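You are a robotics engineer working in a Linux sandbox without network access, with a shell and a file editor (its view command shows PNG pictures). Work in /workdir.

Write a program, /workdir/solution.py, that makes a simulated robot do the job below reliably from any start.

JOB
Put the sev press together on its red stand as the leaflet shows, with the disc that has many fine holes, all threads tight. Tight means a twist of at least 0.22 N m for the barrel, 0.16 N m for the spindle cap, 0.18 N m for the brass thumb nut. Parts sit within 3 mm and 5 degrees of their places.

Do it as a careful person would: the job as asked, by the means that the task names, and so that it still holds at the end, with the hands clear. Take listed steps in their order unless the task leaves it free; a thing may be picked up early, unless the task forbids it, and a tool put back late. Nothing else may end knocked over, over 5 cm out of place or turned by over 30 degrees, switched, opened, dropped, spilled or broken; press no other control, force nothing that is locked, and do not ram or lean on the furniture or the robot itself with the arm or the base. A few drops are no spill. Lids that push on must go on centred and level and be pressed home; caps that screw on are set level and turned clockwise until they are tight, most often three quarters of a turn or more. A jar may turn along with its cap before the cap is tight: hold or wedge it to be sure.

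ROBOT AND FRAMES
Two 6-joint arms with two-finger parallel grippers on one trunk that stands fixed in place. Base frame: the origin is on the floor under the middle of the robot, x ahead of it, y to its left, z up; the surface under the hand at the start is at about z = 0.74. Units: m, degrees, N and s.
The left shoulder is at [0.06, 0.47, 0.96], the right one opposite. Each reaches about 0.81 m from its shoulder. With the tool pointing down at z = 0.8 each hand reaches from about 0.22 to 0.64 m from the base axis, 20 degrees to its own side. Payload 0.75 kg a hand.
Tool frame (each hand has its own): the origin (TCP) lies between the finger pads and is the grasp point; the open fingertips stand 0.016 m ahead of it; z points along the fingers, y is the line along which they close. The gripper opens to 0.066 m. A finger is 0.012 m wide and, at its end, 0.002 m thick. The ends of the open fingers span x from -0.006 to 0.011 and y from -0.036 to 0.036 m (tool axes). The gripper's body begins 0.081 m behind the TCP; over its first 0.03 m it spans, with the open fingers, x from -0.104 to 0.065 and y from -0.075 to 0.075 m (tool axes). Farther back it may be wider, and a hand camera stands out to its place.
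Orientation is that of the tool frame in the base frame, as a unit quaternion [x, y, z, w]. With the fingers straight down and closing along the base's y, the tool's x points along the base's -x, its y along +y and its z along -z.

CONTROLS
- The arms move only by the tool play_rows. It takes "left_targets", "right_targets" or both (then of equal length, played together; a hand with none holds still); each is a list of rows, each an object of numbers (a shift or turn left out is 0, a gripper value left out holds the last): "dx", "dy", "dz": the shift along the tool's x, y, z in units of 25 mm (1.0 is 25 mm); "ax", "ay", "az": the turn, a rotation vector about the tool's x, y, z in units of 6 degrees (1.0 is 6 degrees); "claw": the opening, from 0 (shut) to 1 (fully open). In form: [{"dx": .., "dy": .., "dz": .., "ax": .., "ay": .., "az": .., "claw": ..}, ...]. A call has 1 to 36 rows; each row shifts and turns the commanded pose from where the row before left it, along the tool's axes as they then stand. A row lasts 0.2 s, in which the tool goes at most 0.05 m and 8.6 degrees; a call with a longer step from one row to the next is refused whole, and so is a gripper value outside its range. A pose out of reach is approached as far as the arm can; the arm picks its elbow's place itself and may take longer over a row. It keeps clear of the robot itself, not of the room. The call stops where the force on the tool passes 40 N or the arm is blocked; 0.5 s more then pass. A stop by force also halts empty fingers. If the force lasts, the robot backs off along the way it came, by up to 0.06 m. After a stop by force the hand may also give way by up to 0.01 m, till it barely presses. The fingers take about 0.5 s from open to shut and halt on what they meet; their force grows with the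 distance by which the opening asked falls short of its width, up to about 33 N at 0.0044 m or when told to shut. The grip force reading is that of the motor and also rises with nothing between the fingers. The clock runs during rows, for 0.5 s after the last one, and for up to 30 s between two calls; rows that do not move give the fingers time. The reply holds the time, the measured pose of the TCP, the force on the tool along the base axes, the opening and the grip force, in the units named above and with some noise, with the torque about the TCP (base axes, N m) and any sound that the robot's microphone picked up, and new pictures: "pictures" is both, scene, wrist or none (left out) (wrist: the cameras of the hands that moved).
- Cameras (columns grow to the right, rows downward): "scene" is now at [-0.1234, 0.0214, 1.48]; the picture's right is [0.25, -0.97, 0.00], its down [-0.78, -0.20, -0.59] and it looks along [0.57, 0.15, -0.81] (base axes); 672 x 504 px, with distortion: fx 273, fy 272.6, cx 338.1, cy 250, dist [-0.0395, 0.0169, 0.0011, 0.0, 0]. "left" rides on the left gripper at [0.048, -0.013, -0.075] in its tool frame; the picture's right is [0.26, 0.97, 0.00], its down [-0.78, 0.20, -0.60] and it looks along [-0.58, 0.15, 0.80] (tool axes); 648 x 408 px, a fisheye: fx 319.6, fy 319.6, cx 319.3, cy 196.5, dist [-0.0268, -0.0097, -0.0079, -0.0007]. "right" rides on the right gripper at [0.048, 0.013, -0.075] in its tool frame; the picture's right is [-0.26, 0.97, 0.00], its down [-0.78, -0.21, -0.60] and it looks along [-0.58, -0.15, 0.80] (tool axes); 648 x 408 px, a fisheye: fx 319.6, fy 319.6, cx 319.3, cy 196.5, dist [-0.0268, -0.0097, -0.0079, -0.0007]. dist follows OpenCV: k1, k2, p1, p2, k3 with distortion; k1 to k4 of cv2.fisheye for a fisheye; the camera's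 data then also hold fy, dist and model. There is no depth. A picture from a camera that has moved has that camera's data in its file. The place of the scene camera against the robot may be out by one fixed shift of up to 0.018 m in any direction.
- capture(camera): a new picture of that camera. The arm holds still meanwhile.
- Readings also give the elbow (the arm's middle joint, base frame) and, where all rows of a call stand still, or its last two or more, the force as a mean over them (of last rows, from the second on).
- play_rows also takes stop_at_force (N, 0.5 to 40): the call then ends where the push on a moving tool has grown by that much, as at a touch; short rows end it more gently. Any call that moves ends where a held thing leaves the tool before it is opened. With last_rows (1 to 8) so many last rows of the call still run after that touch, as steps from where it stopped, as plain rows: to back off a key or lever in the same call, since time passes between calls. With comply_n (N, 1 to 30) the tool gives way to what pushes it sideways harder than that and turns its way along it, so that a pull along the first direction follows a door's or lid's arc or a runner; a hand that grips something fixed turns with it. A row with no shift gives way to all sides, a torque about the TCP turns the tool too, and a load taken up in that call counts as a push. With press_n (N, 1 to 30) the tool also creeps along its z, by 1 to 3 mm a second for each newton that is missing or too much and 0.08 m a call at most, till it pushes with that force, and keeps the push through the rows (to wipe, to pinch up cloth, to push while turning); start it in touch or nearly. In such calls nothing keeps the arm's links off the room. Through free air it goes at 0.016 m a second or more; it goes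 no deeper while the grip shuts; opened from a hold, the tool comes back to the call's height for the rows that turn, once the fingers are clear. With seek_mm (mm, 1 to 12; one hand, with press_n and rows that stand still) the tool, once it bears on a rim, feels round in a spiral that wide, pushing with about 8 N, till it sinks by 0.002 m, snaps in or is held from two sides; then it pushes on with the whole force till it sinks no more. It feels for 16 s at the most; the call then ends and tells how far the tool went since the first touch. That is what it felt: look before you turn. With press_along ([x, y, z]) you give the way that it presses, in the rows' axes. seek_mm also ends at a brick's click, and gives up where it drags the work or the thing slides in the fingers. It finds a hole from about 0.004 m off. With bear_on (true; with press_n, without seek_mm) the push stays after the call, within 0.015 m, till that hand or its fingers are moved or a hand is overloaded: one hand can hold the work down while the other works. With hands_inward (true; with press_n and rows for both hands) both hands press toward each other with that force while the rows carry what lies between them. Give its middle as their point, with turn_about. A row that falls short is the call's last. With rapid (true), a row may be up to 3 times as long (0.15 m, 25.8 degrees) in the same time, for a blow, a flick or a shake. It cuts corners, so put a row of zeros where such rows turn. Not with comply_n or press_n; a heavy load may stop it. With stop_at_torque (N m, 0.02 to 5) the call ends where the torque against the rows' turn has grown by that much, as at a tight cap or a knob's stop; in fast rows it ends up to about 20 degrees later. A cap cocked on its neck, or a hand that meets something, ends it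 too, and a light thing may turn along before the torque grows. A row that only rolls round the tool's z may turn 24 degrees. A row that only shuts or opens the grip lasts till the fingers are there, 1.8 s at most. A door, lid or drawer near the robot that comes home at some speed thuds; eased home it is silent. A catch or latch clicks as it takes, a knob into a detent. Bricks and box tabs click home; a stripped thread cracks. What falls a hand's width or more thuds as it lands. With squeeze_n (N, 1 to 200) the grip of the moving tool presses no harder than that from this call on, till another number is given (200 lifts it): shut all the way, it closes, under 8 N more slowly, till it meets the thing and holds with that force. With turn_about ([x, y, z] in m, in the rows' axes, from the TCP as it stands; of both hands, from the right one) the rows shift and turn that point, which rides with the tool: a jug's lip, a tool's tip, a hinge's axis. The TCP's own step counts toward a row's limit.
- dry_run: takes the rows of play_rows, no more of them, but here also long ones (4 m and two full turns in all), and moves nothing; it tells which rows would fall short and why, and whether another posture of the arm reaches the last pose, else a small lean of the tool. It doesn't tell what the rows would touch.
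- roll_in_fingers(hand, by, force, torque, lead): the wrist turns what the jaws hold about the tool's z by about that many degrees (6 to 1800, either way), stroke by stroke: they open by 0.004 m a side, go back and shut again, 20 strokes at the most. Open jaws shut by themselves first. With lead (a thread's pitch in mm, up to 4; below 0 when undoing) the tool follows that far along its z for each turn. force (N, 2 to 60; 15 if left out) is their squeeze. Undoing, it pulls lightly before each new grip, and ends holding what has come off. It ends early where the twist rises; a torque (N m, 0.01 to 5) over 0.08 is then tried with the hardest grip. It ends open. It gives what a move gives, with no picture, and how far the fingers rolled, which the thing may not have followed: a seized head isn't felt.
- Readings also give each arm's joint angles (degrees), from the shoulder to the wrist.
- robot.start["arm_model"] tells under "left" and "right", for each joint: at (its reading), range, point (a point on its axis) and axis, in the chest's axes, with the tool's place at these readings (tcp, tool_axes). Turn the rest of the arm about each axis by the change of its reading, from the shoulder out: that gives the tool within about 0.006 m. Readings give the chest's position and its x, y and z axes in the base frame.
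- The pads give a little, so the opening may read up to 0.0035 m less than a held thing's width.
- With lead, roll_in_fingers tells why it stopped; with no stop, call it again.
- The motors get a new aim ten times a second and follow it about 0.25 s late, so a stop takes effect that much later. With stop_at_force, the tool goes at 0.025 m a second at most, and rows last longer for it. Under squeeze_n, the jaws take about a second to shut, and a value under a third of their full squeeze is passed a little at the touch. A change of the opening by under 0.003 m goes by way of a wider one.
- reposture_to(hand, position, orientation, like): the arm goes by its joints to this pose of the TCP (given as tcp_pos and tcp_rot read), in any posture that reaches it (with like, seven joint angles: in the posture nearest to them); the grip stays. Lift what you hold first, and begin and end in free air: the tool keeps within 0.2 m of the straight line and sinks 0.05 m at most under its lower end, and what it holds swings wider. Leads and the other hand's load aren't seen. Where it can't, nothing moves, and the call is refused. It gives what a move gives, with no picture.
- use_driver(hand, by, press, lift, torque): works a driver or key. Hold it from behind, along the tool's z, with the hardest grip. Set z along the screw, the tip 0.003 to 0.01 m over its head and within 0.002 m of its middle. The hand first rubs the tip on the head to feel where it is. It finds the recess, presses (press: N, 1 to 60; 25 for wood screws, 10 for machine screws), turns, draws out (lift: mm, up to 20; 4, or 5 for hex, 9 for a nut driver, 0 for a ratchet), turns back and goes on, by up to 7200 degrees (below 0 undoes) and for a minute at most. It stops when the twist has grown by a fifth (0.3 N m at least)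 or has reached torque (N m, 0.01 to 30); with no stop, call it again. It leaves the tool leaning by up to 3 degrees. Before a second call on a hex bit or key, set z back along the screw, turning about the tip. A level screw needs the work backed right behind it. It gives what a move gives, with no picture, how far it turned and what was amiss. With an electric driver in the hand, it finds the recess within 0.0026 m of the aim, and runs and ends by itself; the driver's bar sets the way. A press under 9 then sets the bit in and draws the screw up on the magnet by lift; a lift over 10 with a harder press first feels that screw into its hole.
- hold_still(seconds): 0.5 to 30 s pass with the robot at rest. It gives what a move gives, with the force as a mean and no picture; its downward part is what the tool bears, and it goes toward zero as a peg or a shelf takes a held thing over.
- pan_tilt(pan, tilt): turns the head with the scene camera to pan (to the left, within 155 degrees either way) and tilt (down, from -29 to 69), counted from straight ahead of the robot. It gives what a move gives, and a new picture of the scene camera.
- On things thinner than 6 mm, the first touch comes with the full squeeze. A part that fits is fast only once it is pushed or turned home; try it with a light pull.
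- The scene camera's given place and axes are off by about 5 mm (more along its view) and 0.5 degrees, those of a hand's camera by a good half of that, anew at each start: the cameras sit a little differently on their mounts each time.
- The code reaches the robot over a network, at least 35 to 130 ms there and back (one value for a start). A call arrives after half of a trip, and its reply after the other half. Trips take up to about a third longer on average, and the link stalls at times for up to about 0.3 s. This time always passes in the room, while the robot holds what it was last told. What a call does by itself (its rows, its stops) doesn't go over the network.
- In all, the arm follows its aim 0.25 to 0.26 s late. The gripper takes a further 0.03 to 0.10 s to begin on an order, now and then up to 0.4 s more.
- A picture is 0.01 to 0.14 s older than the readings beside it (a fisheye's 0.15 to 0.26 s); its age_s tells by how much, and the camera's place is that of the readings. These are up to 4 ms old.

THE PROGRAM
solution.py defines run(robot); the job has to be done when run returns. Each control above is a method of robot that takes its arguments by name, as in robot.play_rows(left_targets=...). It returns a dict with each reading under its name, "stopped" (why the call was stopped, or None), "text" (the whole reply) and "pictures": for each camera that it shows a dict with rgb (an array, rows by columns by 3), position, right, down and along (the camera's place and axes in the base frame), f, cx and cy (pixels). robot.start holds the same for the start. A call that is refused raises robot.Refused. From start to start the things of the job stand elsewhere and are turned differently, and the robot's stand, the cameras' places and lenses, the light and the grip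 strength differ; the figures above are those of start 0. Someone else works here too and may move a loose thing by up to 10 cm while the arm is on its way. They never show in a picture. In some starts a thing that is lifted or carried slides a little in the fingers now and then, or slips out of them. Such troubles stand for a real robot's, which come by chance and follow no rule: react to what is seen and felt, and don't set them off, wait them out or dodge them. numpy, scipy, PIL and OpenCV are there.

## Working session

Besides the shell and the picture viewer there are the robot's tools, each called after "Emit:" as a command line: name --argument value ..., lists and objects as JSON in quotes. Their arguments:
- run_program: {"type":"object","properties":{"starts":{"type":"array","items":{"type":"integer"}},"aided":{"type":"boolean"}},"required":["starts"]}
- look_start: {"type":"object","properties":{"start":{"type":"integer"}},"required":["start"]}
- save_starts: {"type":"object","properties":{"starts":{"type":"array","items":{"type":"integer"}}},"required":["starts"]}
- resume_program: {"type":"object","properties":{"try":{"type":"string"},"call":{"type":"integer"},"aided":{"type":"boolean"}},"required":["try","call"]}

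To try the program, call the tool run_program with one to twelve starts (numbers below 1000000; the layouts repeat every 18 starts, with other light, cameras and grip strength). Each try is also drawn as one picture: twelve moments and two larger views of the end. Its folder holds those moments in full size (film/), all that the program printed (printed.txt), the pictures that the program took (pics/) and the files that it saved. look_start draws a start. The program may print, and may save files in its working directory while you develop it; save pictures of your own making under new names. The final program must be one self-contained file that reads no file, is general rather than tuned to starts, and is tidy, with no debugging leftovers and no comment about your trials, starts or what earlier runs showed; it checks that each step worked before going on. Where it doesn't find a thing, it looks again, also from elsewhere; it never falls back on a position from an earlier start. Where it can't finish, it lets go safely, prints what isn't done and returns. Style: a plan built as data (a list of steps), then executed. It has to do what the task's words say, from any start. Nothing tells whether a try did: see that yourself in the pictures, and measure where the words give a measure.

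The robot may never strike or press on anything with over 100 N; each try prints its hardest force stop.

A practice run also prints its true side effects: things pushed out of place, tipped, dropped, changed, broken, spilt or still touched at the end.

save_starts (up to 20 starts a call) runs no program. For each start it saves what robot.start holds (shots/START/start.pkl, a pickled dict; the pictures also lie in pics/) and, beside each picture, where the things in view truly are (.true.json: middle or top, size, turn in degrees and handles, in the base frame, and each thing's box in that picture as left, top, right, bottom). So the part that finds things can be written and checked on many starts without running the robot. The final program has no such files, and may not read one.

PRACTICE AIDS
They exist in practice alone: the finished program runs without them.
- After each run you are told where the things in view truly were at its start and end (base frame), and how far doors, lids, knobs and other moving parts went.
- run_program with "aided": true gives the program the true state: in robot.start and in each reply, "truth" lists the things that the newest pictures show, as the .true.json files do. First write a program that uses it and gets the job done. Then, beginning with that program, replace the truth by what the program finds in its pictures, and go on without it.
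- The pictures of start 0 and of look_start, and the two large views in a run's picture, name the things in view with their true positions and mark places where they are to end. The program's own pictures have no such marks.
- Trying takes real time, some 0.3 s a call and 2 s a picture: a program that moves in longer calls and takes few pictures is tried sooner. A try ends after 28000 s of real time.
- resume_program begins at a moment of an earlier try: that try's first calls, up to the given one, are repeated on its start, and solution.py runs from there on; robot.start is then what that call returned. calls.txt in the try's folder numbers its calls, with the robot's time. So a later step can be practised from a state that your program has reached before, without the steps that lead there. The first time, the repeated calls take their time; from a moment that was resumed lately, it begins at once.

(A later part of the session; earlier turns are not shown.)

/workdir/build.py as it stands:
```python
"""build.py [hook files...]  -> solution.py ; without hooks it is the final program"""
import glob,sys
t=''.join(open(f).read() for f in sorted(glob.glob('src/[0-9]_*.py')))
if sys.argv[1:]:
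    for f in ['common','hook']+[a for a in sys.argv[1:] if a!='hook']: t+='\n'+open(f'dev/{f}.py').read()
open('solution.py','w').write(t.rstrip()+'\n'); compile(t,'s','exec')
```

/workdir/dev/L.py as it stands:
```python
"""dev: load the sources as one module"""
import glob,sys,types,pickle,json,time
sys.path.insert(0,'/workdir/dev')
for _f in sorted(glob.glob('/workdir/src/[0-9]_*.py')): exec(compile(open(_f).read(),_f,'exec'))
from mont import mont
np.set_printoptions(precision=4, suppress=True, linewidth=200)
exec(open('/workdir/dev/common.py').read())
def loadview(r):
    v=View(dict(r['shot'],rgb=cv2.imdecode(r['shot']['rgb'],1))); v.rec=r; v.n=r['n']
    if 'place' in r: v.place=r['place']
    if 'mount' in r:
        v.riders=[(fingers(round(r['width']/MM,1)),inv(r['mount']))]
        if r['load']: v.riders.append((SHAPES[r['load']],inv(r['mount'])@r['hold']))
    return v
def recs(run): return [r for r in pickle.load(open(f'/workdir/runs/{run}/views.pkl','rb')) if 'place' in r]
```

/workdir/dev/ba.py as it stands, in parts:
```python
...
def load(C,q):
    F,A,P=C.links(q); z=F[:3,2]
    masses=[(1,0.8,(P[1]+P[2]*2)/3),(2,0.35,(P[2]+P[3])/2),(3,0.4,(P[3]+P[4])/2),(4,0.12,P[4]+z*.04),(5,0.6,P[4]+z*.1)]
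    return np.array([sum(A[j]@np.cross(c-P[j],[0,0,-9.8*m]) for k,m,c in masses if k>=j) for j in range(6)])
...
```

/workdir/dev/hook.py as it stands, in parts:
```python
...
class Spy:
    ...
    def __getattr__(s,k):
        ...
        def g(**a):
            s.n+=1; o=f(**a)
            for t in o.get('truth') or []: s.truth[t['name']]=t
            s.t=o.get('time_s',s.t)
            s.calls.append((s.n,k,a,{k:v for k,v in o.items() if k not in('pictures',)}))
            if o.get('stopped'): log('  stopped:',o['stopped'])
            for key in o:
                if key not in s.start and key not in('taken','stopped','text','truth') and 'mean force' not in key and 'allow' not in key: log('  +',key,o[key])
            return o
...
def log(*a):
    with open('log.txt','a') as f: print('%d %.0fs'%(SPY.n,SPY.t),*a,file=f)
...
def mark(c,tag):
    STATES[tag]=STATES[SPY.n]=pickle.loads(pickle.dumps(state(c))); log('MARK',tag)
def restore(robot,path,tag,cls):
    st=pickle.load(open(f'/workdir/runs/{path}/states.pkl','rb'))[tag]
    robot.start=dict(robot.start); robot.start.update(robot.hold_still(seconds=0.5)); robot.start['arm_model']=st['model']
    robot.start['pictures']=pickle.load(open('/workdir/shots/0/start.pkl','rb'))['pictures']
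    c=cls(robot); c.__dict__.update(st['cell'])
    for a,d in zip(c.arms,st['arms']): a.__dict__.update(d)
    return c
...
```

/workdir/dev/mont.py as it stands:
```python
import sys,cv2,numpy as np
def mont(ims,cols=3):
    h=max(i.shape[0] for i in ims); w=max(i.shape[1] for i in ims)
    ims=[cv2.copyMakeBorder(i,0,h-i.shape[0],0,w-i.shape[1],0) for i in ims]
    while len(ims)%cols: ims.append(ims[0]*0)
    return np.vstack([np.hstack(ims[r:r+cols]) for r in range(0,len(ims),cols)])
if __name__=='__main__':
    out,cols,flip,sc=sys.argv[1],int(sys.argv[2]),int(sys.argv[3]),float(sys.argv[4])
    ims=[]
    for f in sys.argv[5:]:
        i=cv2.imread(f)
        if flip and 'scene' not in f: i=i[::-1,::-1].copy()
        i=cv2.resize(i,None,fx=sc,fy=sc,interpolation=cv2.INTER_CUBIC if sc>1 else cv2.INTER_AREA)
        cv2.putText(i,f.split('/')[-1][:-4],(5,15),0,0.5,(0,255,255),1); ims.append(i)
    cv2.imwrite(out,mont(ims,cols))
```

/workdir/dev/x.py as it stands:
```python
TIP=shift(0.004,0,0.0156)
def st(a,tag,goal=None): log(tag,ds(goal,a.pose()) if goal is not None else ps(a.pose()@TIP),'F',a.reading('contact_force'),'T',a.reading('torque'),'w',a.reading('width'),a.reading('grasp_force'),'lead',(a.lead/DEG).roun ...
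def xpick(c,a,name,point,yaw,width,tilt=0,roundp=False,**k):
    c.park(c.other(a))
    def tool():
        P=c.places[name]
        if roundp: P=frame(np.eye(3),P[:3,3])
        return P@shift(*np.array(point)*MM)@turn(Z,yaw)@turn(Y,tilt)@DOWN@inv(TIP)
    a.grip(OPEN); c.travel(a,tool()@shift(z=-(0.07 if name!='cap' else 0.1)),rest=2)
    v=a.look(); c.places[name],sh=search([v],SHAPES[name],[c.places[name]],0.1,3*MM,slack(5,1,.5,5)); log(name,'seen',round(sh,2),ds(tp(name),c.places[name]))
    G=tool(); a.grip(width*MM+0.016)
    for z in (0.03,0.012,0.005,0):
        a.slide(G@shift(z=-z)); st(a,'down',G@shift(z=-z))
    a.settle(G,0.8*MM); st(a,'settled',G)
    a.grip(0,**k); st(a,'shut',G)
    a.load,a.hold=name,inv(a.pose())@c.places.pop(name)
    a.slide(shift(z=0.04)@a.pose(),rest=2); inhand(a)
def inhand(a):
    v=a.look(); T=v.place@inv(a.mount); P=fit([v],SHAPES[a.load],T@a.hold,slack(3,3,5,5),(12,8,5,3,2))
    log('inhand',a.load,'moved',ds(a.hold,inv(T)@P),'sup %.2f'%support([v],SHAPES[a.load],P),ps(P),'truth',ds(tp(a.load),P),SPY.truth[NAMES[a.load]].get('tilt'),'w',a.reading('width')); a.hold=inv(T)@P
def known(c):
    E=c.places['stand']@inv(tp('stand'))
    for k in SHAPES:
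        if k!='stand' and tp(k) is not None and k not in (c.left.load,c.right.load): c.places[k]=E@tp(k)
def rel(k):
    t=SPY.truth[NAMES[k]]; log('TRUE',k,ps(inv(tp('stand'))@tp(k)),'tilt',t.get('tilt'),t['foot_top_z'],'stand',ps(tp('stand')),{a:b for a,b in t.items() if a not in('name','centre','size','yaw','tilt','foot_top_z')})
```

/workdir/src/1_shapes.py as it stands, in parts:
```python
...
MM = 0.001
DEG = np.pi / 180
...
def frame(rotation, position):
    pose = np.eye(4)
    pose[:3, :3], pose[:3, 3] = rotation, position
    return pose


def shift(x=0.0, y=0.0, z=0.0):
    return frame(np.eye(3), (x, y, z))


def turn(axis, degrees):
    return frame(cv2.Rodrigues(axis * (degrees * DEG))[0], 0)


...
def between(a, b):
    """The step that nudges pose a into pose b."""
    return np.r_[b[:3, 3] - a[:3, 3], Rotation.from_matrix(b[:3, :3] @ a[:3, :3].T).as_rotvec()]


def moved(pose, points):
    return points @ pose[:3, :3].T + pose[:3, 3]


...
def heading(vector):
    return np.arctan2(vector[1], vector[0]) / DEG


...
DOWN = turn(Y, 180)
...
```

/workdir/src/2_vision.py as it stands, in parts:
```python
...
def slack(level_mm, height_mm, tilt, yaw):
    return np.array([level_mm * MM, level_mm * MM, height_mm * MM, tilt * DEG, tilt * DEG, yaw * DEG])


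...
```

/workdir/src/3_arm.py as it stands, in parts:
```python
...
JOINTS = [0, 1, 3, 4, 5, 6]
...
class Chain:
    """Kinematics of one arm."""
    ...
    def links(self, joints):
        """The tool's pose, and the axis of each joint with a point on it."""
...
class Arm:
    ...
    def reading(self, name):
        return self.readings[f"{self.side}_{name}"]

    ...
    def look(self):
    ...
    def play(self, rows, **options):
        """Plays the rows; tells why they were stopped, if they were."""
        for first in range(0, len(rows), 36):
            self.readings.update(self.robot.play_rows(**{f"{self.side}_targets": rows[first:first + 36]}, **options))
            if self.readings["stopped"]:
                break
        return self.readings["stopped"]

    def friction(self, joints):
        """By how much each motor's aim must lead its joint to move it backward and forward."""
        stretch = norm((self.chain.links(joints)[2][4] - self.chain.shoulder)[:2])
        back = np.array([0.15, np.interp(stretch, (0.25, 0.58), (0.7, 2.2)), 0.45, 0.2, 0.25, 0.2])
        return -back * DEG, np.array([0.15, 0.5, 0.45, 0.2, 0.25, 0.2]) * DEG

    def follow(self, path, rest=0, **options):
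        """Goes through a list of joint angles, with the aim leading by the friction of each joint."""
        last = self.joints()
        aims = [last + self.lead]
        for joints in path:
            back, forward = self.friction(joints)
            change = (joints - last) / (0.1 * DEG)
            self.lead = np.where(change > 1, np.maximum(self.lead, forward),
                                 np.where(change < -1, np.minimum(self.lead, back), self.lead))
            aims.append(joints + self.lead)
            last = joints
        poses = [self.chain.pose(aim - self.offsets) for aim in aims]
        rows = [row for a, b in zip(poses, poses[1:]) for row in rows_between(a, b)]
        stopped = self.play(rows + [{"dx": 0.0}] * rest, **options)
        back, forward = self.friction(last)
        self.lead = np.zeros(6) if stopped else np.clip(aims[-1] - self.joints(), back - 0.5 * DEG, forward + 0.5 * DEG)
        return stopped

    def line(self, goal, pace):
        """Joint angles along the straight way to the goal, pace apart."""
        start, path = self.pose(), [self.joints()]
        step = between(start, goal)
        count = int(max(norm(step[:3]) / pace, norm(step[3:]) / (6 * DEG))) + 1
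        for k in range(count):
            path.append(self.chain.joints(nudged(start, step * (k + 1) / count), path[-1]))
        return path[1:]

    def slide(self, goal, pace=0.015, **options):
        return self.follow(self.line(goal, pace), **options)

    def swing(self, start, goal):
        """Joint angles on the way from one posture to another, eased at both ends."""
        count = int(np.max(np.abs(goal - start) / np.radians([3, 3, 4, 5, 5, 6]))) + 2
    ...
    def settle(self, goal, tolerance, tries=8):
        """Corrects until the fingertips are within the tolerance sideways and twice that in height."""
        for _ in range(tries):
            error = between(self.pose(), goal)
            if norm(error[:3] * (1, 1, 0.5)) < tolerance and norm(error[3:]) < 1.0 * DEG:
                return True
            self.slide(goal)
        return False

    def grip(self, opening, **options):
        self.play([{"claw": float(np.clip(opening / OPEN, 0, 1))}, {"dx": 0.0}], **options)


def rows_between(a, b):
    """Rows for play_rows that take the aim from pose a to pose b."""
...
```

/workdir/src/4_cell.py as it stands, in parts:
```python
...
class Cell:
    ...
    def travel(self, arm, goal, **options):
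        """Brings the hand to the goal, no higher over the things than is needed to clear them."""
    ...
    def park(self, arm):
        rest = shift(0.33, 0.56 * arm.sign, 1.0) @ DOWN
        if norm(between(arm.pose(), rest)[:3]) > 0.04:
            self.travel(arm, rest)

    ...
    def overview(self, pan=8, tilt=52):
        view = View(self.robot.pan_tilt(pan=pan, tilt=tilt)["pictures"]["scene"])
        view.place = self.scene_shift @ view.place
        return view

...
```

```bash
cd /workdir; python3 - <<'E'
s=open('dev/hook.py').read()
s=s.replace("and 'allow' not in key","and 'allow' not in key and 'stop' not in key")
open('dev/hook.py','w').write(s)
s=open('src/3_arm.py').read()
a=s.index('    def follow('); b=s.index('    def line(')
s=s[:a]+'''    def follow(self, path, rest=0, **options):
        """Goes through a list of joint angles, with the aim leading by the friction of each joint."""
        start = last = self.joints()
        aims, way = [start + self.lead], np.zeros(6)
        for joints in path:
            back, forward = self.friction(joints)
            way = np.where(np.abs(joints - last) > 0.02 * DEG, np.sign(joints - last), way)
            wanted = np.where(way > 0, forward, np.where(way < 0, back, np.clip(self.lead, back / 3, forward / 3)))
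            aims.append(joints + wanted)
            last = joints
        poses = [self.chain.pose(aim - self.offsets) for aim in aims]
        rows = [row for a, b in zip(poses, poses[1:]) for row in rows_between(a, b)]
        stopped = self.play(rows + [{"dx": 0.0}] * rest, **options)
        short = last - self.joints()
        # Half of a small shortfall is put down to friction, so that the next aim makes up for it.
        self.lead = np.zeros(6) if stopped else wanted + np.clip(short / 2, -0.3 * DEG, 0.3 * DEG)
        return stopped

    def creep(self, goal, **options):
        """One small move, made with no more joints than it needs: each that moves adds its scatter."""
        joints = self.joints()
        pose, axes, points = self.chain.links(joints)
        scale = slack(0.3, 0.8, 0.4, 0.4)
        slopes, error = (np.c_[np.cross(axes, pose[:3, 3] - points), axes] / scale).T, between(pose, goal) / scale
        options_by_cost = []
        for used in product((0, 1), repeat=6):
            step = np.linalg.lstsq(slopes * used, error, rcond=1e-9)[0] * used
            scatter = np.where(step * self.lead > 0, 0.05, 0.1) * DEG * used
            options_by_cost.append((norm(slopes @ step - error) ** 2 + norm(slopes * scatter) ** 2, step))
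        return self.follow([joints + min(options_by_cost, key=lambda pair: pair[0])[1]], **options)

'''+s[b:]
s=s.replace('''                return True
            self.slide(goal)''','''                return True
            self.creep(goal)''')
s=s.replace('''    def grip(self''','''    def push(self):
        """The upward force on the hand, reckoned about the shoulder to leave out the elbow's friction."""
        _, axes, points = self.chain.links(self.joints())
        lever = np.cross(axes[1], points[4] - points[1])
        return lever @ self.reading("contact_force") / lever[2]

    def grip(self''')
open('src/3_arm.py','w').write(s)
s=open('dev/x.py').read()
s=s.replace("'F',a.reading('contact_force'),'T',a.reading('torque'),'w',a.reading('width'),a.reading('grasp_force'),'lead',(a.lead/DEG).round(1))","'P %.1f'%a.push(),'Tz',a.reading('torque')[2],'w',a.reading('width'))")
s=s.replace("[c.places[name]],0.1,","[c.places[name]],0.1 if name!='disc' else .03,").replace("a.slide(G@shift(z=-z)); st(a,'down',G@shift(z=-z))","(a.slide if z>.01 else a.creep)(G@shift(z=-z))")
s+='''
def lower(a,G,top,bottom,step=1.5,F=12):
    for z in np.arange(top,bottom-.01,-step):
        a.creep(shift(z=z*MM)@G); st(a,'low %.1f'%z,G)
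        if a.push()>F: break
def level(P,yaw=None): return shift(*P[:3,3])@turn(Z,heading(P[:3,0]) if yaw is None else yaw)
def xput(c,a,x,y,z,dyaw=0):
    W=shift(x,y,z)@turn(Z,heading((a.pose()@a.hold)[:3,0])+dyaw)
    c.travel(a,shift(z=.03)@W@inv(a.hold),rest=2); inhand(a); G=W@inv(a.hold)
    a.slide(shift(z=.008)@G); lower(a,G,4,-4,2); a.grip(a.reading('width')+.015); name=a.load; a.load=None; a.slide(a.pose()@shift(z=-.08),rest=2); c.places[name]=W; a.look(); rel(name)
def over(c,a,z,yaw,up=30):
    W=level(c.places['stand']@shift(z=z*MM),heading((turn(Z,yaw)@DOWN@a.hold)[:3,0]))
    c.travel(a,shift(z=up*MM)@W@inv(a.hold),rest=2); inhand(a); return W@inv(a.hold)
def txt(c): log('TXT',[l for l in c.readings['text'].split('\\n') if not l.startswith(('left_','right_','chest','head','time','left j','right j','stops so'))])
'''
open('dev/x.py','w').write(s)
E
cat > dev/e2.py <<'E'
@devrun
def run(robot):
    c=restore(robot,'007_start5','disc',Cell); c.park(c.left); c.overview(); known(c); a=c.right; S=c.places['stand']
    xpick(c,a,'barrel',(0,0,62),38,50,tilt=-28,roundp=True)
    xput(c,a,.385,.045,.744,20); a=c.left
    xpick(c,a,'barrel',(0,0,62),-50,50,roundp=True)
    G=over(c,a,71,60,40)
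    a.slide(shift(z=.02)@G); a.creep(shift(z=.016)@G); a.settle(shift(z=.014)@G,.5*MM); mark(c,'over')
    lower(a,G,12,-4); inhand(a); rel('barrel'); mark(c,'in')
    for i in range(9):
        a.play([{'az':1.,'dz':0.0015}]*5,stop_at_torque=0.3); st(a,'turn',G); txt(c)
        if i%3==2: inhand(a); rel('barrel')
        if c.readings['stopped']: break
    mark(c,'turned')
E
python3 build.py x e2; tail -3 runs/007_start5/calls.txt
```

```text
157 272.6 s play_rows
158 274.6 s play_rows
159 274.7 s capture
```

Emit:
resume_program --try "007_start5" --call 159 --aided true

```text
start 5: the program ran to its end; ended at 393 s after 81 calls; force stops 2, the hardest at 46 N; side effects: none; picture: runs/008_start5/film.png
truly, at the start (base frame, m): press stand middle [0.427, 0.194, 0.776], turned -90.0 degrees; catch pan middle [0.463, 0.565, 0.755], turned 164.0 degrees; six-sided ring middle [0.389, 0.05, 0.752], turned -90.0 degrees; fine-holed disc middle [0.318, 0.475, 0.759], turned -93.0 degrees; piston middle [0.394, -0.03, 0.76], turned -90.0 degrees; cross handle middle [0.363, -0.101, 0.751], turned -166.0 degrees; barrel middle [0.569, -0.069, 0.784], turned 15.0 degrees; spindle cap middle [0.432, -0.198, 0.784], turned -151.0 degrees; brass thumb nut middle [0.319, 0.192, 0.749], turned -48.0 degrees; grey tray middle [0.389, -0.025, 0.748], turned -90.0 degrees; slit disc middle [0.314, 0.397, 0.759], turned -93.0 degrees; green tray middle [0.39, 0.472, 0.749], turned -93.0 degrees; leaflet middle [0.671, 0.194, 0.873], turned -91.0 degrees; star disc middle [0.321, 0.553, 0.759], turned -93.0 degrees
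truly, at the end (base frame, m): press stand middle [0.424, 0.197, 0.776], turned -90.0 degrees; catch pan middle [0.4, 0.196, 0.759], turned -90.0 degrees; six-sided ring middle [0.388, 0.046, 0.84], turned -110.0 degrees; fine-holed disc middle [0.318, 0.475, 0.759], turned -93.0 degrees; piston middle [0.394, -0.03, 0.76], turned -90.0 degrees; cross handle middle [0.363, -0.101, 0.751], turned -166.0 degrees; barrel middle [0.388, 0.045, 0.788], turned 37.0 degrees; spindle cap middle [0.432, -0.198, 0.784], turned -151.0 degrees; brass thumb nut middle [0.319, 0.192, 0.749], turned -48.0 degrees; leaflet middle [0.671, 0.194, 0.873], turned -91.0 degrees; folded yellow t-shirt middle [0.433, -0.509, 0.77], turned -89.0 degrees; slit disc middle [0.313, 0.397, 0.759], turned -92.0 degrees; folded yellow t-shirt middle [0.437, -0.505, 0.75], turned -91.0 degrees; grey tray middle [0.389, -0.025, 0.748], turned -90.0 degrees; green tray middle [0.39, 0.472, 0.749], turned -93.0 degrees; star disc middle [0.321, 0.553, 0.759], turned -93.0 degrees
```

```bash
cd /workdir; cat $(ls -d runs/* | tail -1)/log.txt
```

```text
6 294s barrel seen 0.74 [-0.9 0.8 -0.6 | 0.1 0.0 0.6]
13 300s settled [-0.4 -0.4 0.4 | 0.1 0.3 -0.1] P 2.8 Tz 0.06 w 0.0662
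14 302s shut [-0.3 -0.3 0.4 | 0.2 0.3 -0.2] P 3.5 Tz 0.0 w 0.05
16 303s inhand barrel moved [-2.1 -0.6 -0.4 | -0.3 -0.9 -1.8] sup 0.69 (566.7 -70.9 770.1 y17.4 l0.6) truth [-0.3 1.1 1.1 | -0.5 -0.3 2.4] 0 w 0.0499
18 307s inhand barrel moved [0.6 0.7 -0.6 | 0.5 0.7 2.0] sup 0.57 (384.6 42.4 771.1 y35.6 l1.1) truth [-1.4 -1.6 1.1 | -0.9 0.5 0.6] 1 w 0.0499
20 309s low 4.0 [1.0 -0.2 5.2 | 0.0 0.1 -0.3] P 1.4 Tz 0.01 w 0.0499
21 310s low 2.0 [1.0 -0.3 0.8 | -0.4 0.1 0.1] P 3.2 Tz 0.04 w 0.0499
22 310s low 0.0 [0.7 0.3 1.2 | 0.1 0.1 0.0] P 1.9 Tz 0.01 w 0.0499
23 311s low -2.0 [1.3 1.3 0.8 | 0.4 -0.1 -0.0] P 5.7 Tz 0.05 w 0.0499
24 312s low -4.0 [1.7 1.2 0.8 | 0.5 -0.1 0.4] P 6.4 Tz -0.03 w 0.0499
27 316s TRUE barrel (151.0 -37.0 4.0 y128.0 l0.0) tilt 0 [0.744, 0.832] stand (424.0 197.0 740.0 y-90.0 l0.0) {}
31 336s barrel seen 0.47 [-1.7 0.8 -0.6 | 0.2 -0.1 -0.5]
39 345s   stopped: stopped in row 1 (left hand): the force on the tool passed its limit at 46 N (the readings are from after the stop); the commanded pose is now the measured one
44 351s   stopped: stopped in row 1 (left hand): the force on the tool passed its limit at 40 N (the readings are from after the stop); the commanded pose is now the measured one
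44 351s settled [3.0 -2.3 13.7 | -0.8 -0.3 0.1] P 2.4 Tz 0.0 w 0.0167
45 352s shut [2.9 -2.4 12.7 | -0.8 -0.3 0.1] P -0.2 Tz 0.06 w 0.0
47 354s inhand barrel moved [0.7 3.6 5.2 | -2.4 0.4 -0.5] sup 0.23 (387.4 49.8 781.4 y38.0 l2.6) truth [-0.6 4.8 37.4 | 1.9 -1.9 1.0] 0 w 0.0
49 361s inhand barrel moved [0.1 -0.3 -0.2 | 0.5 -0.5 0.1] sup 0.07 (424.7 194.0 852.2 y148.0 l0.5) truth [36.7 149.0 108.2 | -0.5 -0.3 111.0] 0 w 0.0
57 368s MARK over
58 369s low 12.0 [-0.7 0.1 10.4 | 0.8 0.8 -0.1] P 5.3 Tz 0.0 w 0.0
59 370s low 10.5 [0.0 -0.5 8.0 | 0.4 0.2 -0.2] P -8.7 Tz -0.04 w 0.0
60 370s low 9.0 [-0.2 -0.4 8.1 | 0.2 -0.0 0.1] P -7.8 Tz -0.03 w 0.0
61 371s low 7.5 [0.0 0.3 8.3 | 0.4 -0.2 0.1] P -1.7 Tz 0.02 w 0.0
62 372s low 6.0 [0.9 -0.2 7.3 | 0.2 -0.5 0.1] P -0.3 Tz 0.01 w 0.0
63 373s low 4.5 [-0.8 0.5 3.3 | 0.2 -0.4 -0.0] P -1.4 Tz 0.01 w 0.0
64 374s low 3.0 [-0.8 -0.5 2.5 | -0.1 -0.6 -0.0] P -2.3 Tz -0.02 w 0.0
65 375s low 1.5 [0.0 0.2 2.4 | -0.0 -0.8 0.0] P 4.5 Tz 0.01 w 0.0
66 376s low 0.0 [0.7 -0.2 2.7 | -0.1 -1.0 -0.0] P 4.0 Tz -0.01 w 0.0
67 376s low -1.5 [0.4 -0.1 0.1 | 0.1 -0.8 -0.1] P 4.3 Tz 0.0 w 0.0
68 377s low -3.0 [0.1 -0.2 -3.1 | 0.3 -0.4 0.4] P 4.3 Tz -0.07 w 0.0
69 377s inhand barrel moved [0.7 -1.5 0.2 | 1.2 -0.2 0.1] sup 0.06 (426.4 192.6 807.3 y148.2 l1.4) truth [38.4 147.6 63.3 | -1.4 -0.7 111.2] 0 w 0.0
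69 377s TRUE barrel (152.0 -36.0 4.0 y127.0 l0.0) tilt 0 [0.744, 0.832] stand (424.0 197.0 740.0 y-90.0 l0.0) {}
69 377s MARK in
70 379s turn [-0.9 -1.2 -3.9 | 1.3 -0.4 -29.4] P 2.9 Tz 0.01 w 0.0
70 379s TXT []
71 381s turn [-1.4 -0.8 -4.8 | 2.7 -0.2 -59.4] P 4.6 Tz 0.02 w 0.0
71 381s TXT []
72 382s turn [-1.2 -0.0 -5.3 | 4.1 -0.4 -89.5] P 3.2 Tz 0.0 w 0.0
72 382s TXT []
73 382s inhand barrel moved [1.0 -0.4 0.1 | -0.6 -0.0 -0.0] sup 0.06 (421.8 208.2 804.9 y58.4 l3.2) truth [33.8 163.2 60.9 | 1.2 -3.0 21.3] 0 w 0.0
73 382s TRUE barrel (152.0 -36.0 4.0 y127.0 l0.0) tilt 0 [0.744, 0.832] stand (424.0 197.0 740.0 y-90.0 l0.0) {}
74 384s turn [-0.3 -0.1 -5.5 | 5.5 -0.8 -119.4] P 3.0 Tz 0.02 w 0.0
74 384s TXT []
75 386s turn [-0.5 0.2 -5.7 | 6.7 -0.8 -149.3] P 2.7 Tz 0.01 w 0.0
75 386s TXT []
76 388s turn [-0.4 -0.1 -5.8 | 7.8 -1.1 -179.2] P 1.7 Tz -0.01 w 0.0
76 388s TXT []
77 388s inhand barrel moved [0.4 -0.6 0.2 | -0.0 0.3 0.0] sup 0.09 (438.1 211.3 805.0 y-31.8 l4.5) truth [50.1 166.3 61.0 | 2.2 -4.2 -68.7] 0 w 0.0
77 388s TRUE barrel (152.0 -36.0 4.0 y127.0 l0.0) tilt 0 [0.744, 0.832] stand (424.0 197.0 740.0 y-90.0 l0.0) {}
78 389s turn [-0.2 -0.5 -6.0 | -6.5 1.0 150.5] P 2.9 Tz -0.03 w 0.0
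78 389s TXT []
79 391s turn [-0.9 -0.3 -6.1 | -4.9 0.9 120.3] P 2.5 Tz 0.01 w 0.0
79 391s TXT []
80 393s turn [-0.4 -0.6 -6.1 | -3.7 0.5 93.2] P 2.9 Tz 0.06 w 0.0
80 393s TXT []
81 393s inhand barrel moved [0.5 -0.1 0.5 | 1.1 0.2 -0.1] sup 0.08 (442.9 195.6 804.5 y-118.8 l3.3) truth [54.9 150.6 60.5 | 3.7 -2.6 -155.8] 0 w 0.0
81 393s TRUE barrel (152.0 -36.0 4.0 y127.0 l0.0) tilt 0 [0.744, 0.832] stand (424.0 197.0 740.0 y-90.0 l0.0) {}
81 393s MARK turned
81 393s END cpu 2 real 310
```

View /workdir/runs/008_start5/film.png

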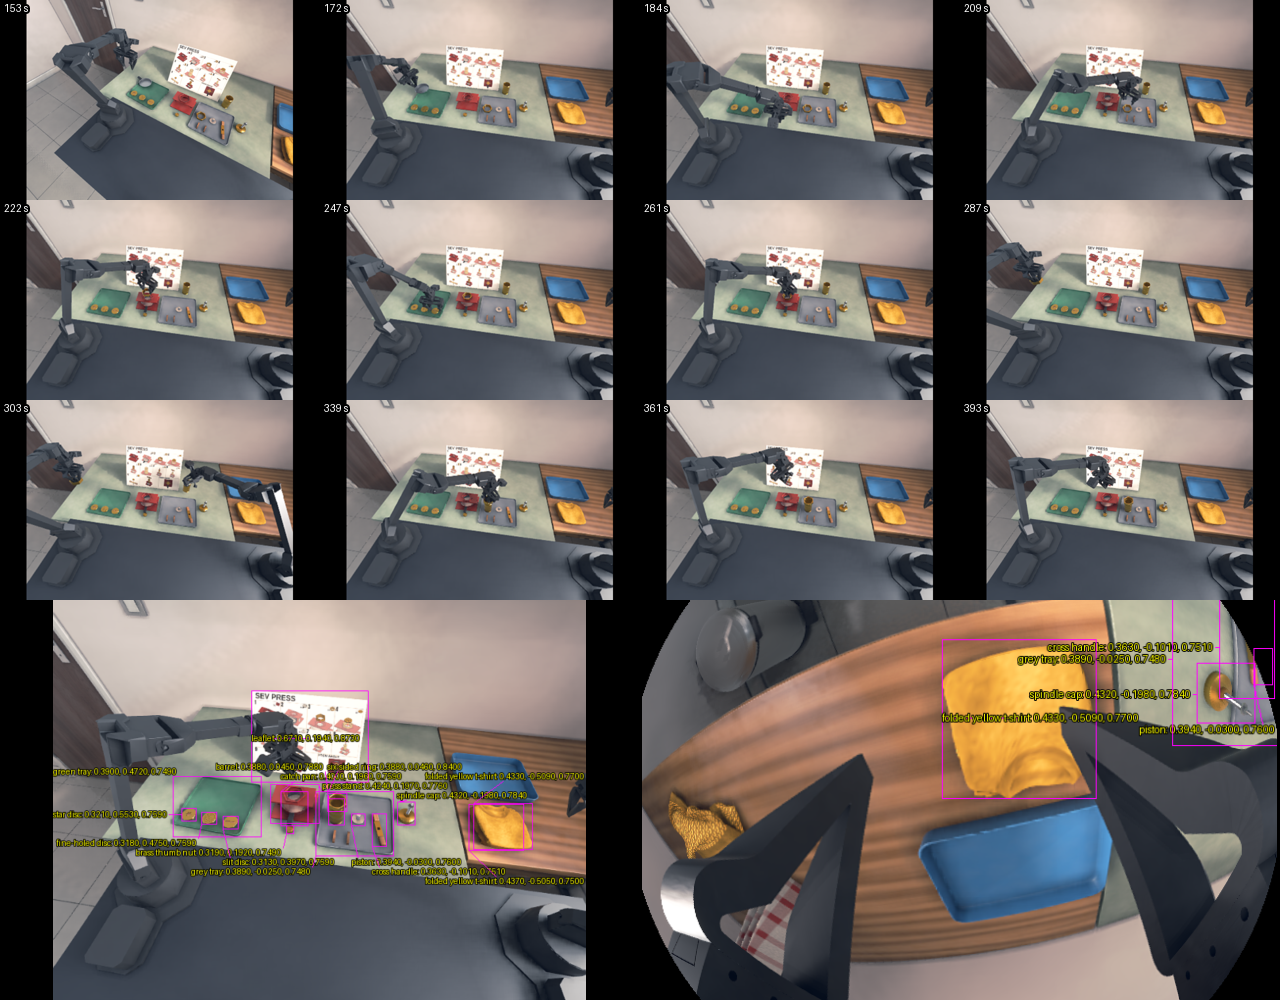

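```bash
cd /workdir; paste <(sed -n '56,64p;155,162p' runs/007_start5/calls.txt) <(sed -n '56,64p;155,162p' runs/008_start5/calls.txt); python3 - <<'E'
import pickle
C=pickle.load(open('runs/008_start5/calls.pkl','rb'))
for n,k,a,o in C:
    t=[(t['name'][:9],t['centre'],t['tilt']) for t in o.get('truth') or [] if t['name'] in('six-sided ring','slit disc','press stand')]
    if t and n<50: print(n,t)
print(C[0][3]['text'])
E
```

```text
56 146.3 s capture	56 146.3 s capture
57 152.6 s play_rows	57 152.6 s play_rows
58 154.0 s pan_tilt	58 154.0 s pan_tilt
59 155.1 s hold_still	59 155.1 s hold_still
60 156.3 s pan_tilt	60 156.3 s pan_tilt
61 157.4 s play_rows	61 157.4 s play_rows
62 161.9 s play_rows	62 161.9 s play_rows
63 162.0 s capture	63 162.0 s capture
64 163.3 s play_rows	64 163.3 s play_rows
155 271.2 s play_rows	155 270.9 s play_rows
156 271.3 s capture	156 271.0 s capture
157 272.6 s play_rows	157 276.9 s play_rows
158 274.6 s play_rows	158 278.9 s play_rows
159 274.7 s capture	159 279.0 s capture
	160 280.2 s hold_still
	161 285.6 s play_rows
	162 286.8 s pan_tilt
1 [('press sta', [0.424, 0.197, 0.776], 0), ('six-sided', [0.423, 0.199, 0.859], 6), ('slit disc', [0.313, 0.397, 0.759], 0)]
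2 [('press sta', [0.424, 0.197, 0.776], 0), ('six-sided', [0.33, 0.559, 1.005], 4), ('slit disc', [0.313, 0.397, 0.759], 0)]
3 [('press sta', [0.424, 0.197, 0.776], 0), ('six-sided', [0.33, 0.559, 1.005], 4), ('slit disc', [0.313, 0.397, 0.759], 0)]
4 [('press sta', [0.424, 0.197, 0.776], 0), ('six-sided', [0.329, 0.559, 1.005], 4), ('slit disc', [0.313, 0.397, 0.759], 0)]
5 [('press sta', [0.424, 0.197, 0.776], 0), ('six-sided', [0.328, 0.559, 1.005], 4), ('slit disc', [0.313, 0.397, 0.759], 0)]
6 [('press sta', [0.424, 0.197, 0.776], 0), ('six-sided', [0.328, 0.559, 1.005], 4), ('slit disc', [0.313, 0.397, 0.759], 0)]
7 [('press sta', [0.424, 0.197, 0.776], 0), ('six-sided', [0.328, 0.559, 1.005], 4), ('slit disc', [0.313, 0.397, 0.759], 0)]
8 [('press sta', [0.424, 0.197, 0.776], 0), ('six-sided', [0.328, 0.559, 1.005], 4), ('slit disc', [0.313, 0.397, 0.759], 0)]
9 [('press sta', [0.424, 0.197, 0.776], 0), ('six-sided', [0.328, 0.559, 1.005], 5), ('slit disc', [0.313, 0.397, 0.759], 0)]
10 [('press sta', [0.424, 0.197, 0.776], 0), ('six-sided', [0.328, 0.559, 1.005], 5), ('slit disc', [0.313, 0.397, 0.759], 0)]
11 [('press sta', [0.424, 0.197, 0.776], 0), ('six-sided', [0.328, 0.559, 1.005], 5), ('slit disc', [0.313, 0.397, 0.759], 0)]
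12 [('press sta', [0.424, 0.197, 0.776], 0), ('six-sided', [0.328, 0.559, 1.005], 5), ('slit disc', [0.313, 0.397, 0.759], 0)]
13 [('press sta', [0.424, 0.197, 0.776], 0), ('six-sided', [0.328, 0.559, 1.005], 5), ('slit disc', [0.313, 0.397, 0.759], 0)]
14 [('press sta', [0.424, 0.197, 0.776], 0), ('six-sided', [0.327, 0.559, 1.005], 5), ('slit disc', [0.313, 0.397, 0.759], 0)]
15 [('press sta', [0.424, 0.197, 0.776], 0), ('six-sided', [0.327, 0.559, 1.005], 5), ('slit disc', [0.313, 0.397, 0.759], 0)]
16 [('press sta', [0.424, 0.197, 0.776], 0), ('six-sided', [0.327, 0.559, 1.005], 5), ('slit disc', [0.313, 0.397, 0.759], 0)]
17 [('press sta', [0.424, 0.197, 0.776], 0), ('six-sided', [0.327, 0.559, 1.005], 5), ('slit disc', [0.313, 0.397, 0.759], 0)]
18 [('press sta', [0.424, 0.197, 0.776], 0), ('six-sided', [0.327, 0.559, 1.005], 5), ('slit disc', [0.313, 0.397, 0.759], 0)]
19 [('press sta', [0.424, 0.197, 0.776], 0), ('six-sided', [0.327, 0.559, 1.005], 5), ('slit disc', [0.313, 0.397, 0.759], 0)]
20 [('press sta', [0.424, 0.197, 0.776], 0), ('six-sided', [0.327, 0.559, 1.005], 5), ('slit disc', [0.313, 0.397, 0.759], 0)]
21 [('press sta', [0.424, 0.197, 0.776], 0), ('six-sided', [0.327, 0.559, 1.005], 5), ('slit disc', [0.313, 0.397, 0.759], 0)]
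22 [('press sta', [0.424, 0.197, 0.776], 0), ('six-sided', [0.327, 0.559, 1.005], 5), ('slit disc', [0.313, 0.397, 0.759], 0)]
23 [('press sta', [0.424, 0.197, 0.776], 0), ('six-sided', [0.327, 0.559, 1.005], 5), ('slit disc', [0.313, 0.397, 0.759], 0)]
24 [('press sta', [0.424, 0.197, 0.776], 0), ('six-sided', [0.327, 0.559, 1.005], 5), ('slit disc', [0.313, 0.397, 0.759], 0)]
25 [('press sta', [0.424, 0.197, 0.776], 0), ('six-sided', [0.327, 0.559, 1.005], 5), ('slit disc', [0.313, 0.397, 0.759], 0)]
26 [('press sta', [0.424, 0.197, 0.776], 0), ('six-sided', [0.327, 0.559, 1.005], 5), ('slit disc', [0.313, 0.397, 0.759], 0)]
27 [('press sta', [0.424, 0.197, 0.776], 0), ('six-sided', [0.327, 0.559, 1.005], 5), ('slit disc', [0.313, 0.397, 0.759], 0)]
28 [('press sta', [0.424, 0.197, 0.776], 0), ('six-sided', [0.327, 0.559, 1.006], 5), ('slit disc', [0.313, 0.397, 0.759], 0)]
29 [('press sta', [0.424, 0.197, 0.776], 0), ('six-sided', [0.327, 0.558, 1.006], 5), ('slit disc', [0.313, 0.397, 0.759], 0)]
30 [('press sta', [0.424, 0.197, 0.776], 0), ('six-sided', [0.392, 0.048, 0.891], 5), ('slit disc', [0.313, 0.397, 0.759], 0)]
31 [('press sta', [0.424, 0.197, 0.776], 0), ('six-sided', [0.392, 0.048, 0.891], 5), ('slit disc', [0.313, 0.397, 0.759], 0)]
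32 [('press sta', [0.424, 0.197, 0.776], 0), ('six-sided', [0.392, 0.047, 0.891], 5), ('slit disc', [0.313, 0.397, 0.759], 0)]
33 [('press sta', [0.424, 0.197, 0.776], 0), ('six-sided', [0.387, 0.048, 0.849], 5), ('slit disc', [0.313, 0.397, 0.759], 0)]
34 [('press sta', [0.424, 0.197, 0.776], 0), ('six-sided', [0.389, 0.045, 0.842], 4), ('slit disc', [0.313, 0.397, 0.759], 0)]
35 [('press sta', [0.424, 0.197, 0.776], 0), ('six-sided', [0.39, 0.044, 0.841], 3), ('slit disc', [0.313, 0.397, 0.759], 0)]
36 [('press sta', [0.424, 0.197, 0.776], 0), ('six-sided', [0.391, 0.043, 0.841], 3), ('slit disc', [0.313, 0.397, 0.759], 0)]
37 [('press sta', [0.424, 0.197, 0.776], 0), ('six-sided', [0.391, 0.043, 0.841], 3), ('slit disc', [0.313, 0.397, 0.759], 0)]
38 [('press sta', [0.424, 0.197, 0.776], 0), ('six-sided', [0.391, 0.043, 0.841], 3), ('slit disc', [0.313, 0.397, 0.759], 0)]
39 [('press sta', [0.424, 0.197, 0.776], 0), ('six-sided', [0.392, 0.042, 0.841], 3), ('slit disc', [0.313, 0.397, 0.759], 0)]
40 [('press sta', [0.424, 0.197, 0.776], 0), ('six-sided', [0.391, 0.043, 0.841], 3), ('slit disc', [0.313, 0.397, 0.759], 0)]
41 [('press sta', [0.424, 0.197, 0.776], 0), ('six-sided', [0.391, 0.044, 0.841], 2), ('slit disc', [0.313, 0.397, 0.759], 0)]
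42 [('press sta', [0.424, 0.197, 0.776], 0), ('six-sided', [0.391, 0.044, 0.841], 2), ('slit disc', [0.313, 0.397, 0.759], 0)]
43 [('press sta', [0.424, 0.197, 0.776], 0), ('six-sided', [0.391, 0.043, 0.841], 2), ('slit disc', [0.313, 0.397, 0.759], 0)]
44 [('press sta', [0.424, 0.197, 0.776], 0), ('six-sided', [0.391, 0.043, 0.841], 2), ('slit disc', [0.313, 0.397, 0.759], 0)]
45 [('press sta', [0.424, 0.197, 0.776], 0), ('six-sided', [0.388, 0.046, 0.84], 0), ('slit disc', [0.313, 0.397, 0.759], 0)]
46 [('press sta', [0.424, 0.197, 0.776], 0), ('six-sided', [0.388, 0.046, 0.84], 0), ('slit disc', [0.313, 0.397, 0.759], 0)]
47 [('press sta', [0.424, 0.197, 0.776], 0), ('six-sided', [0.388, 0.046, 0.84], 0), ('slit disc', [0.313, 0.397, 0.759], 0)]
48 [('press sta', [0.424, 0.197, 0.776], 0), ('six-sided', [0.388, 0.046, 0.84], 0), ('slit disc', [0.313, 0.397, 0.759], 0)]
49 [('press sta', [0.424, 0.197, 0.776], 0), ('six-sided', [0.388, 0.046, 0.84], 0), ('slit disc', [0.313, 0.397, 0.759], 0)]
time_s: 280.2
left_tcp_pos: [0.4235, 0.1982, 0.8512]
left_tcp_rot: [0.339, 0.94, 0.009, -0.024]
left_contact_force: [4.2, -3.2, -9.3]
left_mean force: [2.91, -2.77, -9.87]
left_torque: [-0.08, -0.22, -0.02]
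left_width: 0.0149
left_grasp_force: 0.1
left_joint angles: [36.9, 29.5, 0.0, 88.6, -0.3, 64.9, -2.7]
left_elbow: [0.2182, 0.3541, 1.1929]
right_tcp_pos: [0.3286, -0.5628, 1.0028]
right_tcp_rot: [-0.057, 0.998, 0.01, 0.004]
right_contact_force: [-0.1, 0.3, -0.4]
right_mean force: [0.09, 0.17, -0.1]
right_torque: [0.0, 0.0, 0.04]
right_width: 0.0662
right_grasp_force: 0.1
right_joint angles: [-19.9, -12.9, 0.0, 115.0, 1.2, 77.9, -26.7]
right_elbow: [0.0503, -0.4687, 1.2684]
chest position: [0.0, -0.0001, 0.9601]
chest axes: [[1.0, 0.0, 0.0], [0.0, 1.0, 0.0], [0.0, 0.0, 1.0]]
head pan, tilt: [7.9, 52.0]
```

```bash
cd /workdir
cat > dev/b2.py <<'E'
from L import *
C=pickle.load(open('runs/007_start5/calls.pkl','rb')); S=pickle.load(open('runs/007_start5/states.pkl','rb'))['pan']
ch=Chain(S['model']['left'],shift(z=.96)); off=S['arms'][0]['offsets']
for n,k,a,o in C:
    if 'left_tcp_pos' not in o: continue
    T=ch.pose(ch.joints(frame(Rotation.from_quat(o['left_tcp_rot']).as_matrix(),o['left_tcp_pos']),np.radians(o['left_joint angles'])[JOINTS])+off)
    for t in o.get('truth') or []:
        if (t['name']=='slit disc' and n>76 and n%3==1) or (t['name']=='six-sided ring' and 44<n<62 and n%3==1) or (t['name']=='catch pan' and 12<n<33 and n%2): print(n,o['time_s'],t['name'],(moved(inv(T),np.array(t['centre']))*1e3).round(1),t['tilt'],t['foot_top_z'],'tcp z %.1f'%(T[2,3]*1e3),o['left_width'])
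E
python3 dev/b2.py; nproc; ps aux --sort=-%cpu | head -3
```

```text
13 170.2 catch pan [46.6  0.6 15.3] 0 [0.744, 0.766] tcp z 769.8 0.0172
17 184.1 catch pan [48.4  2.  14.6] 1 [0.803, 0.829] tcp z 828.8 0.0172
19 185.6 catch pan [48.7  1.6 14.9] 5 [0.756, 0.793] tcp z 791.8 0.0172
21 187.4 catch pan [48.3  2.5 13.9] 5 [0.753, 0.79] tcp z 788.9 0.0172
23 189.1 catch pan [48.2  1.8 13.8] 5 [0.755, 0.792] tcp z 790.7 0.0172
25 191.1 catch pan [48.7  1.8 14.3] 5 [0.755, 0.79] tcp z 790.1 0.0172
29 194.3 catch pan [48.6  2.  15.1] 3 [0.751, 0.784] tcp z 783.6 0.0172
31 195.9 catch pan [48.7  1.5 14. ] 3 [0.747, 0.779] tcp z 778.8 0.0172
46 217.1 six-sided ring [ 2.  -0.5 16.4] 0 [0.744, 0.76] tcp z 768.4 0.0577
49 222.2 six-sided ring [ 1.5  0.8 16.7] 1 [0.844, 0.862] tcp z 869.6 0.0577
52 224.3 six-sided ring [ 2.1 -0.1 16.8] 3 [0.812, 0.832] tcp z 838.7 0.0577
55 226.8 six-sided ring [ 2.4  0.9 16.6] 2 [0.807, 0.826] tcp z 833.6 0.0577
58 229.3 six-sided ring [ 2.1 -0.2 16.6] 0 [0.806, 0.822] tcp z 830.6 0.0577
61 231.6 six-sided ring [ 3.  -0.7 15.1] 0 [0.806, 0.822] tcp z 829.0 0.0655
79 252.4 slit disc [ 1.9 -0.1 11.3] 2 [0.758, 0.762] tcp z 771.3 0.048
82 258.9 slit disc [ 2.   1.2 11.2] 1 [0.856, 0.86] tcp z 869.1 0.048
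85 260.9 slit disc [ 2.5  0.6 11.8] 1 [0.825, 0.83] tcp z 838.9 0.048
88 263.4 slit disc [ 2.5  0.4 11.7] 1 [0.825, 0.829] tcp z 838.8 0.048
91 265.9 slit disc [ 2.4  0.3 11.5] 2 [0.825, 0.829] tcp z 838.6 0.048
94 268.4 slit disc [ 2.7  0.2 11.5] 1 [0.825, 0.829] tcp z 838.6 0.048
97 271.2 slit disc [ 2.   0.7 11.4] 2 [0.825, 0.83] tcp z 838.5 0.048
100 274.6 slit disc [ 3.9  0.5 88.1] 0 [0.81, 0.812] tcp z 899.2 0.0554
2
USER       PID %CPU %MEM    VSZ   RSS TTY      STAT START   TIME COMMAND
root         1  0.2  0.3  65360 13096 ?        S<Ll 15:21   0:12 /process_api --firecracker-init --addr 0.0.0.0:2024 --max-ws-buffer-size 32768 --block-local-connections --log-vsock-port 5002 --control-vsock-port 5001 --listen-vsock-port 2024 --tcp-readiness-only --auth-required
```

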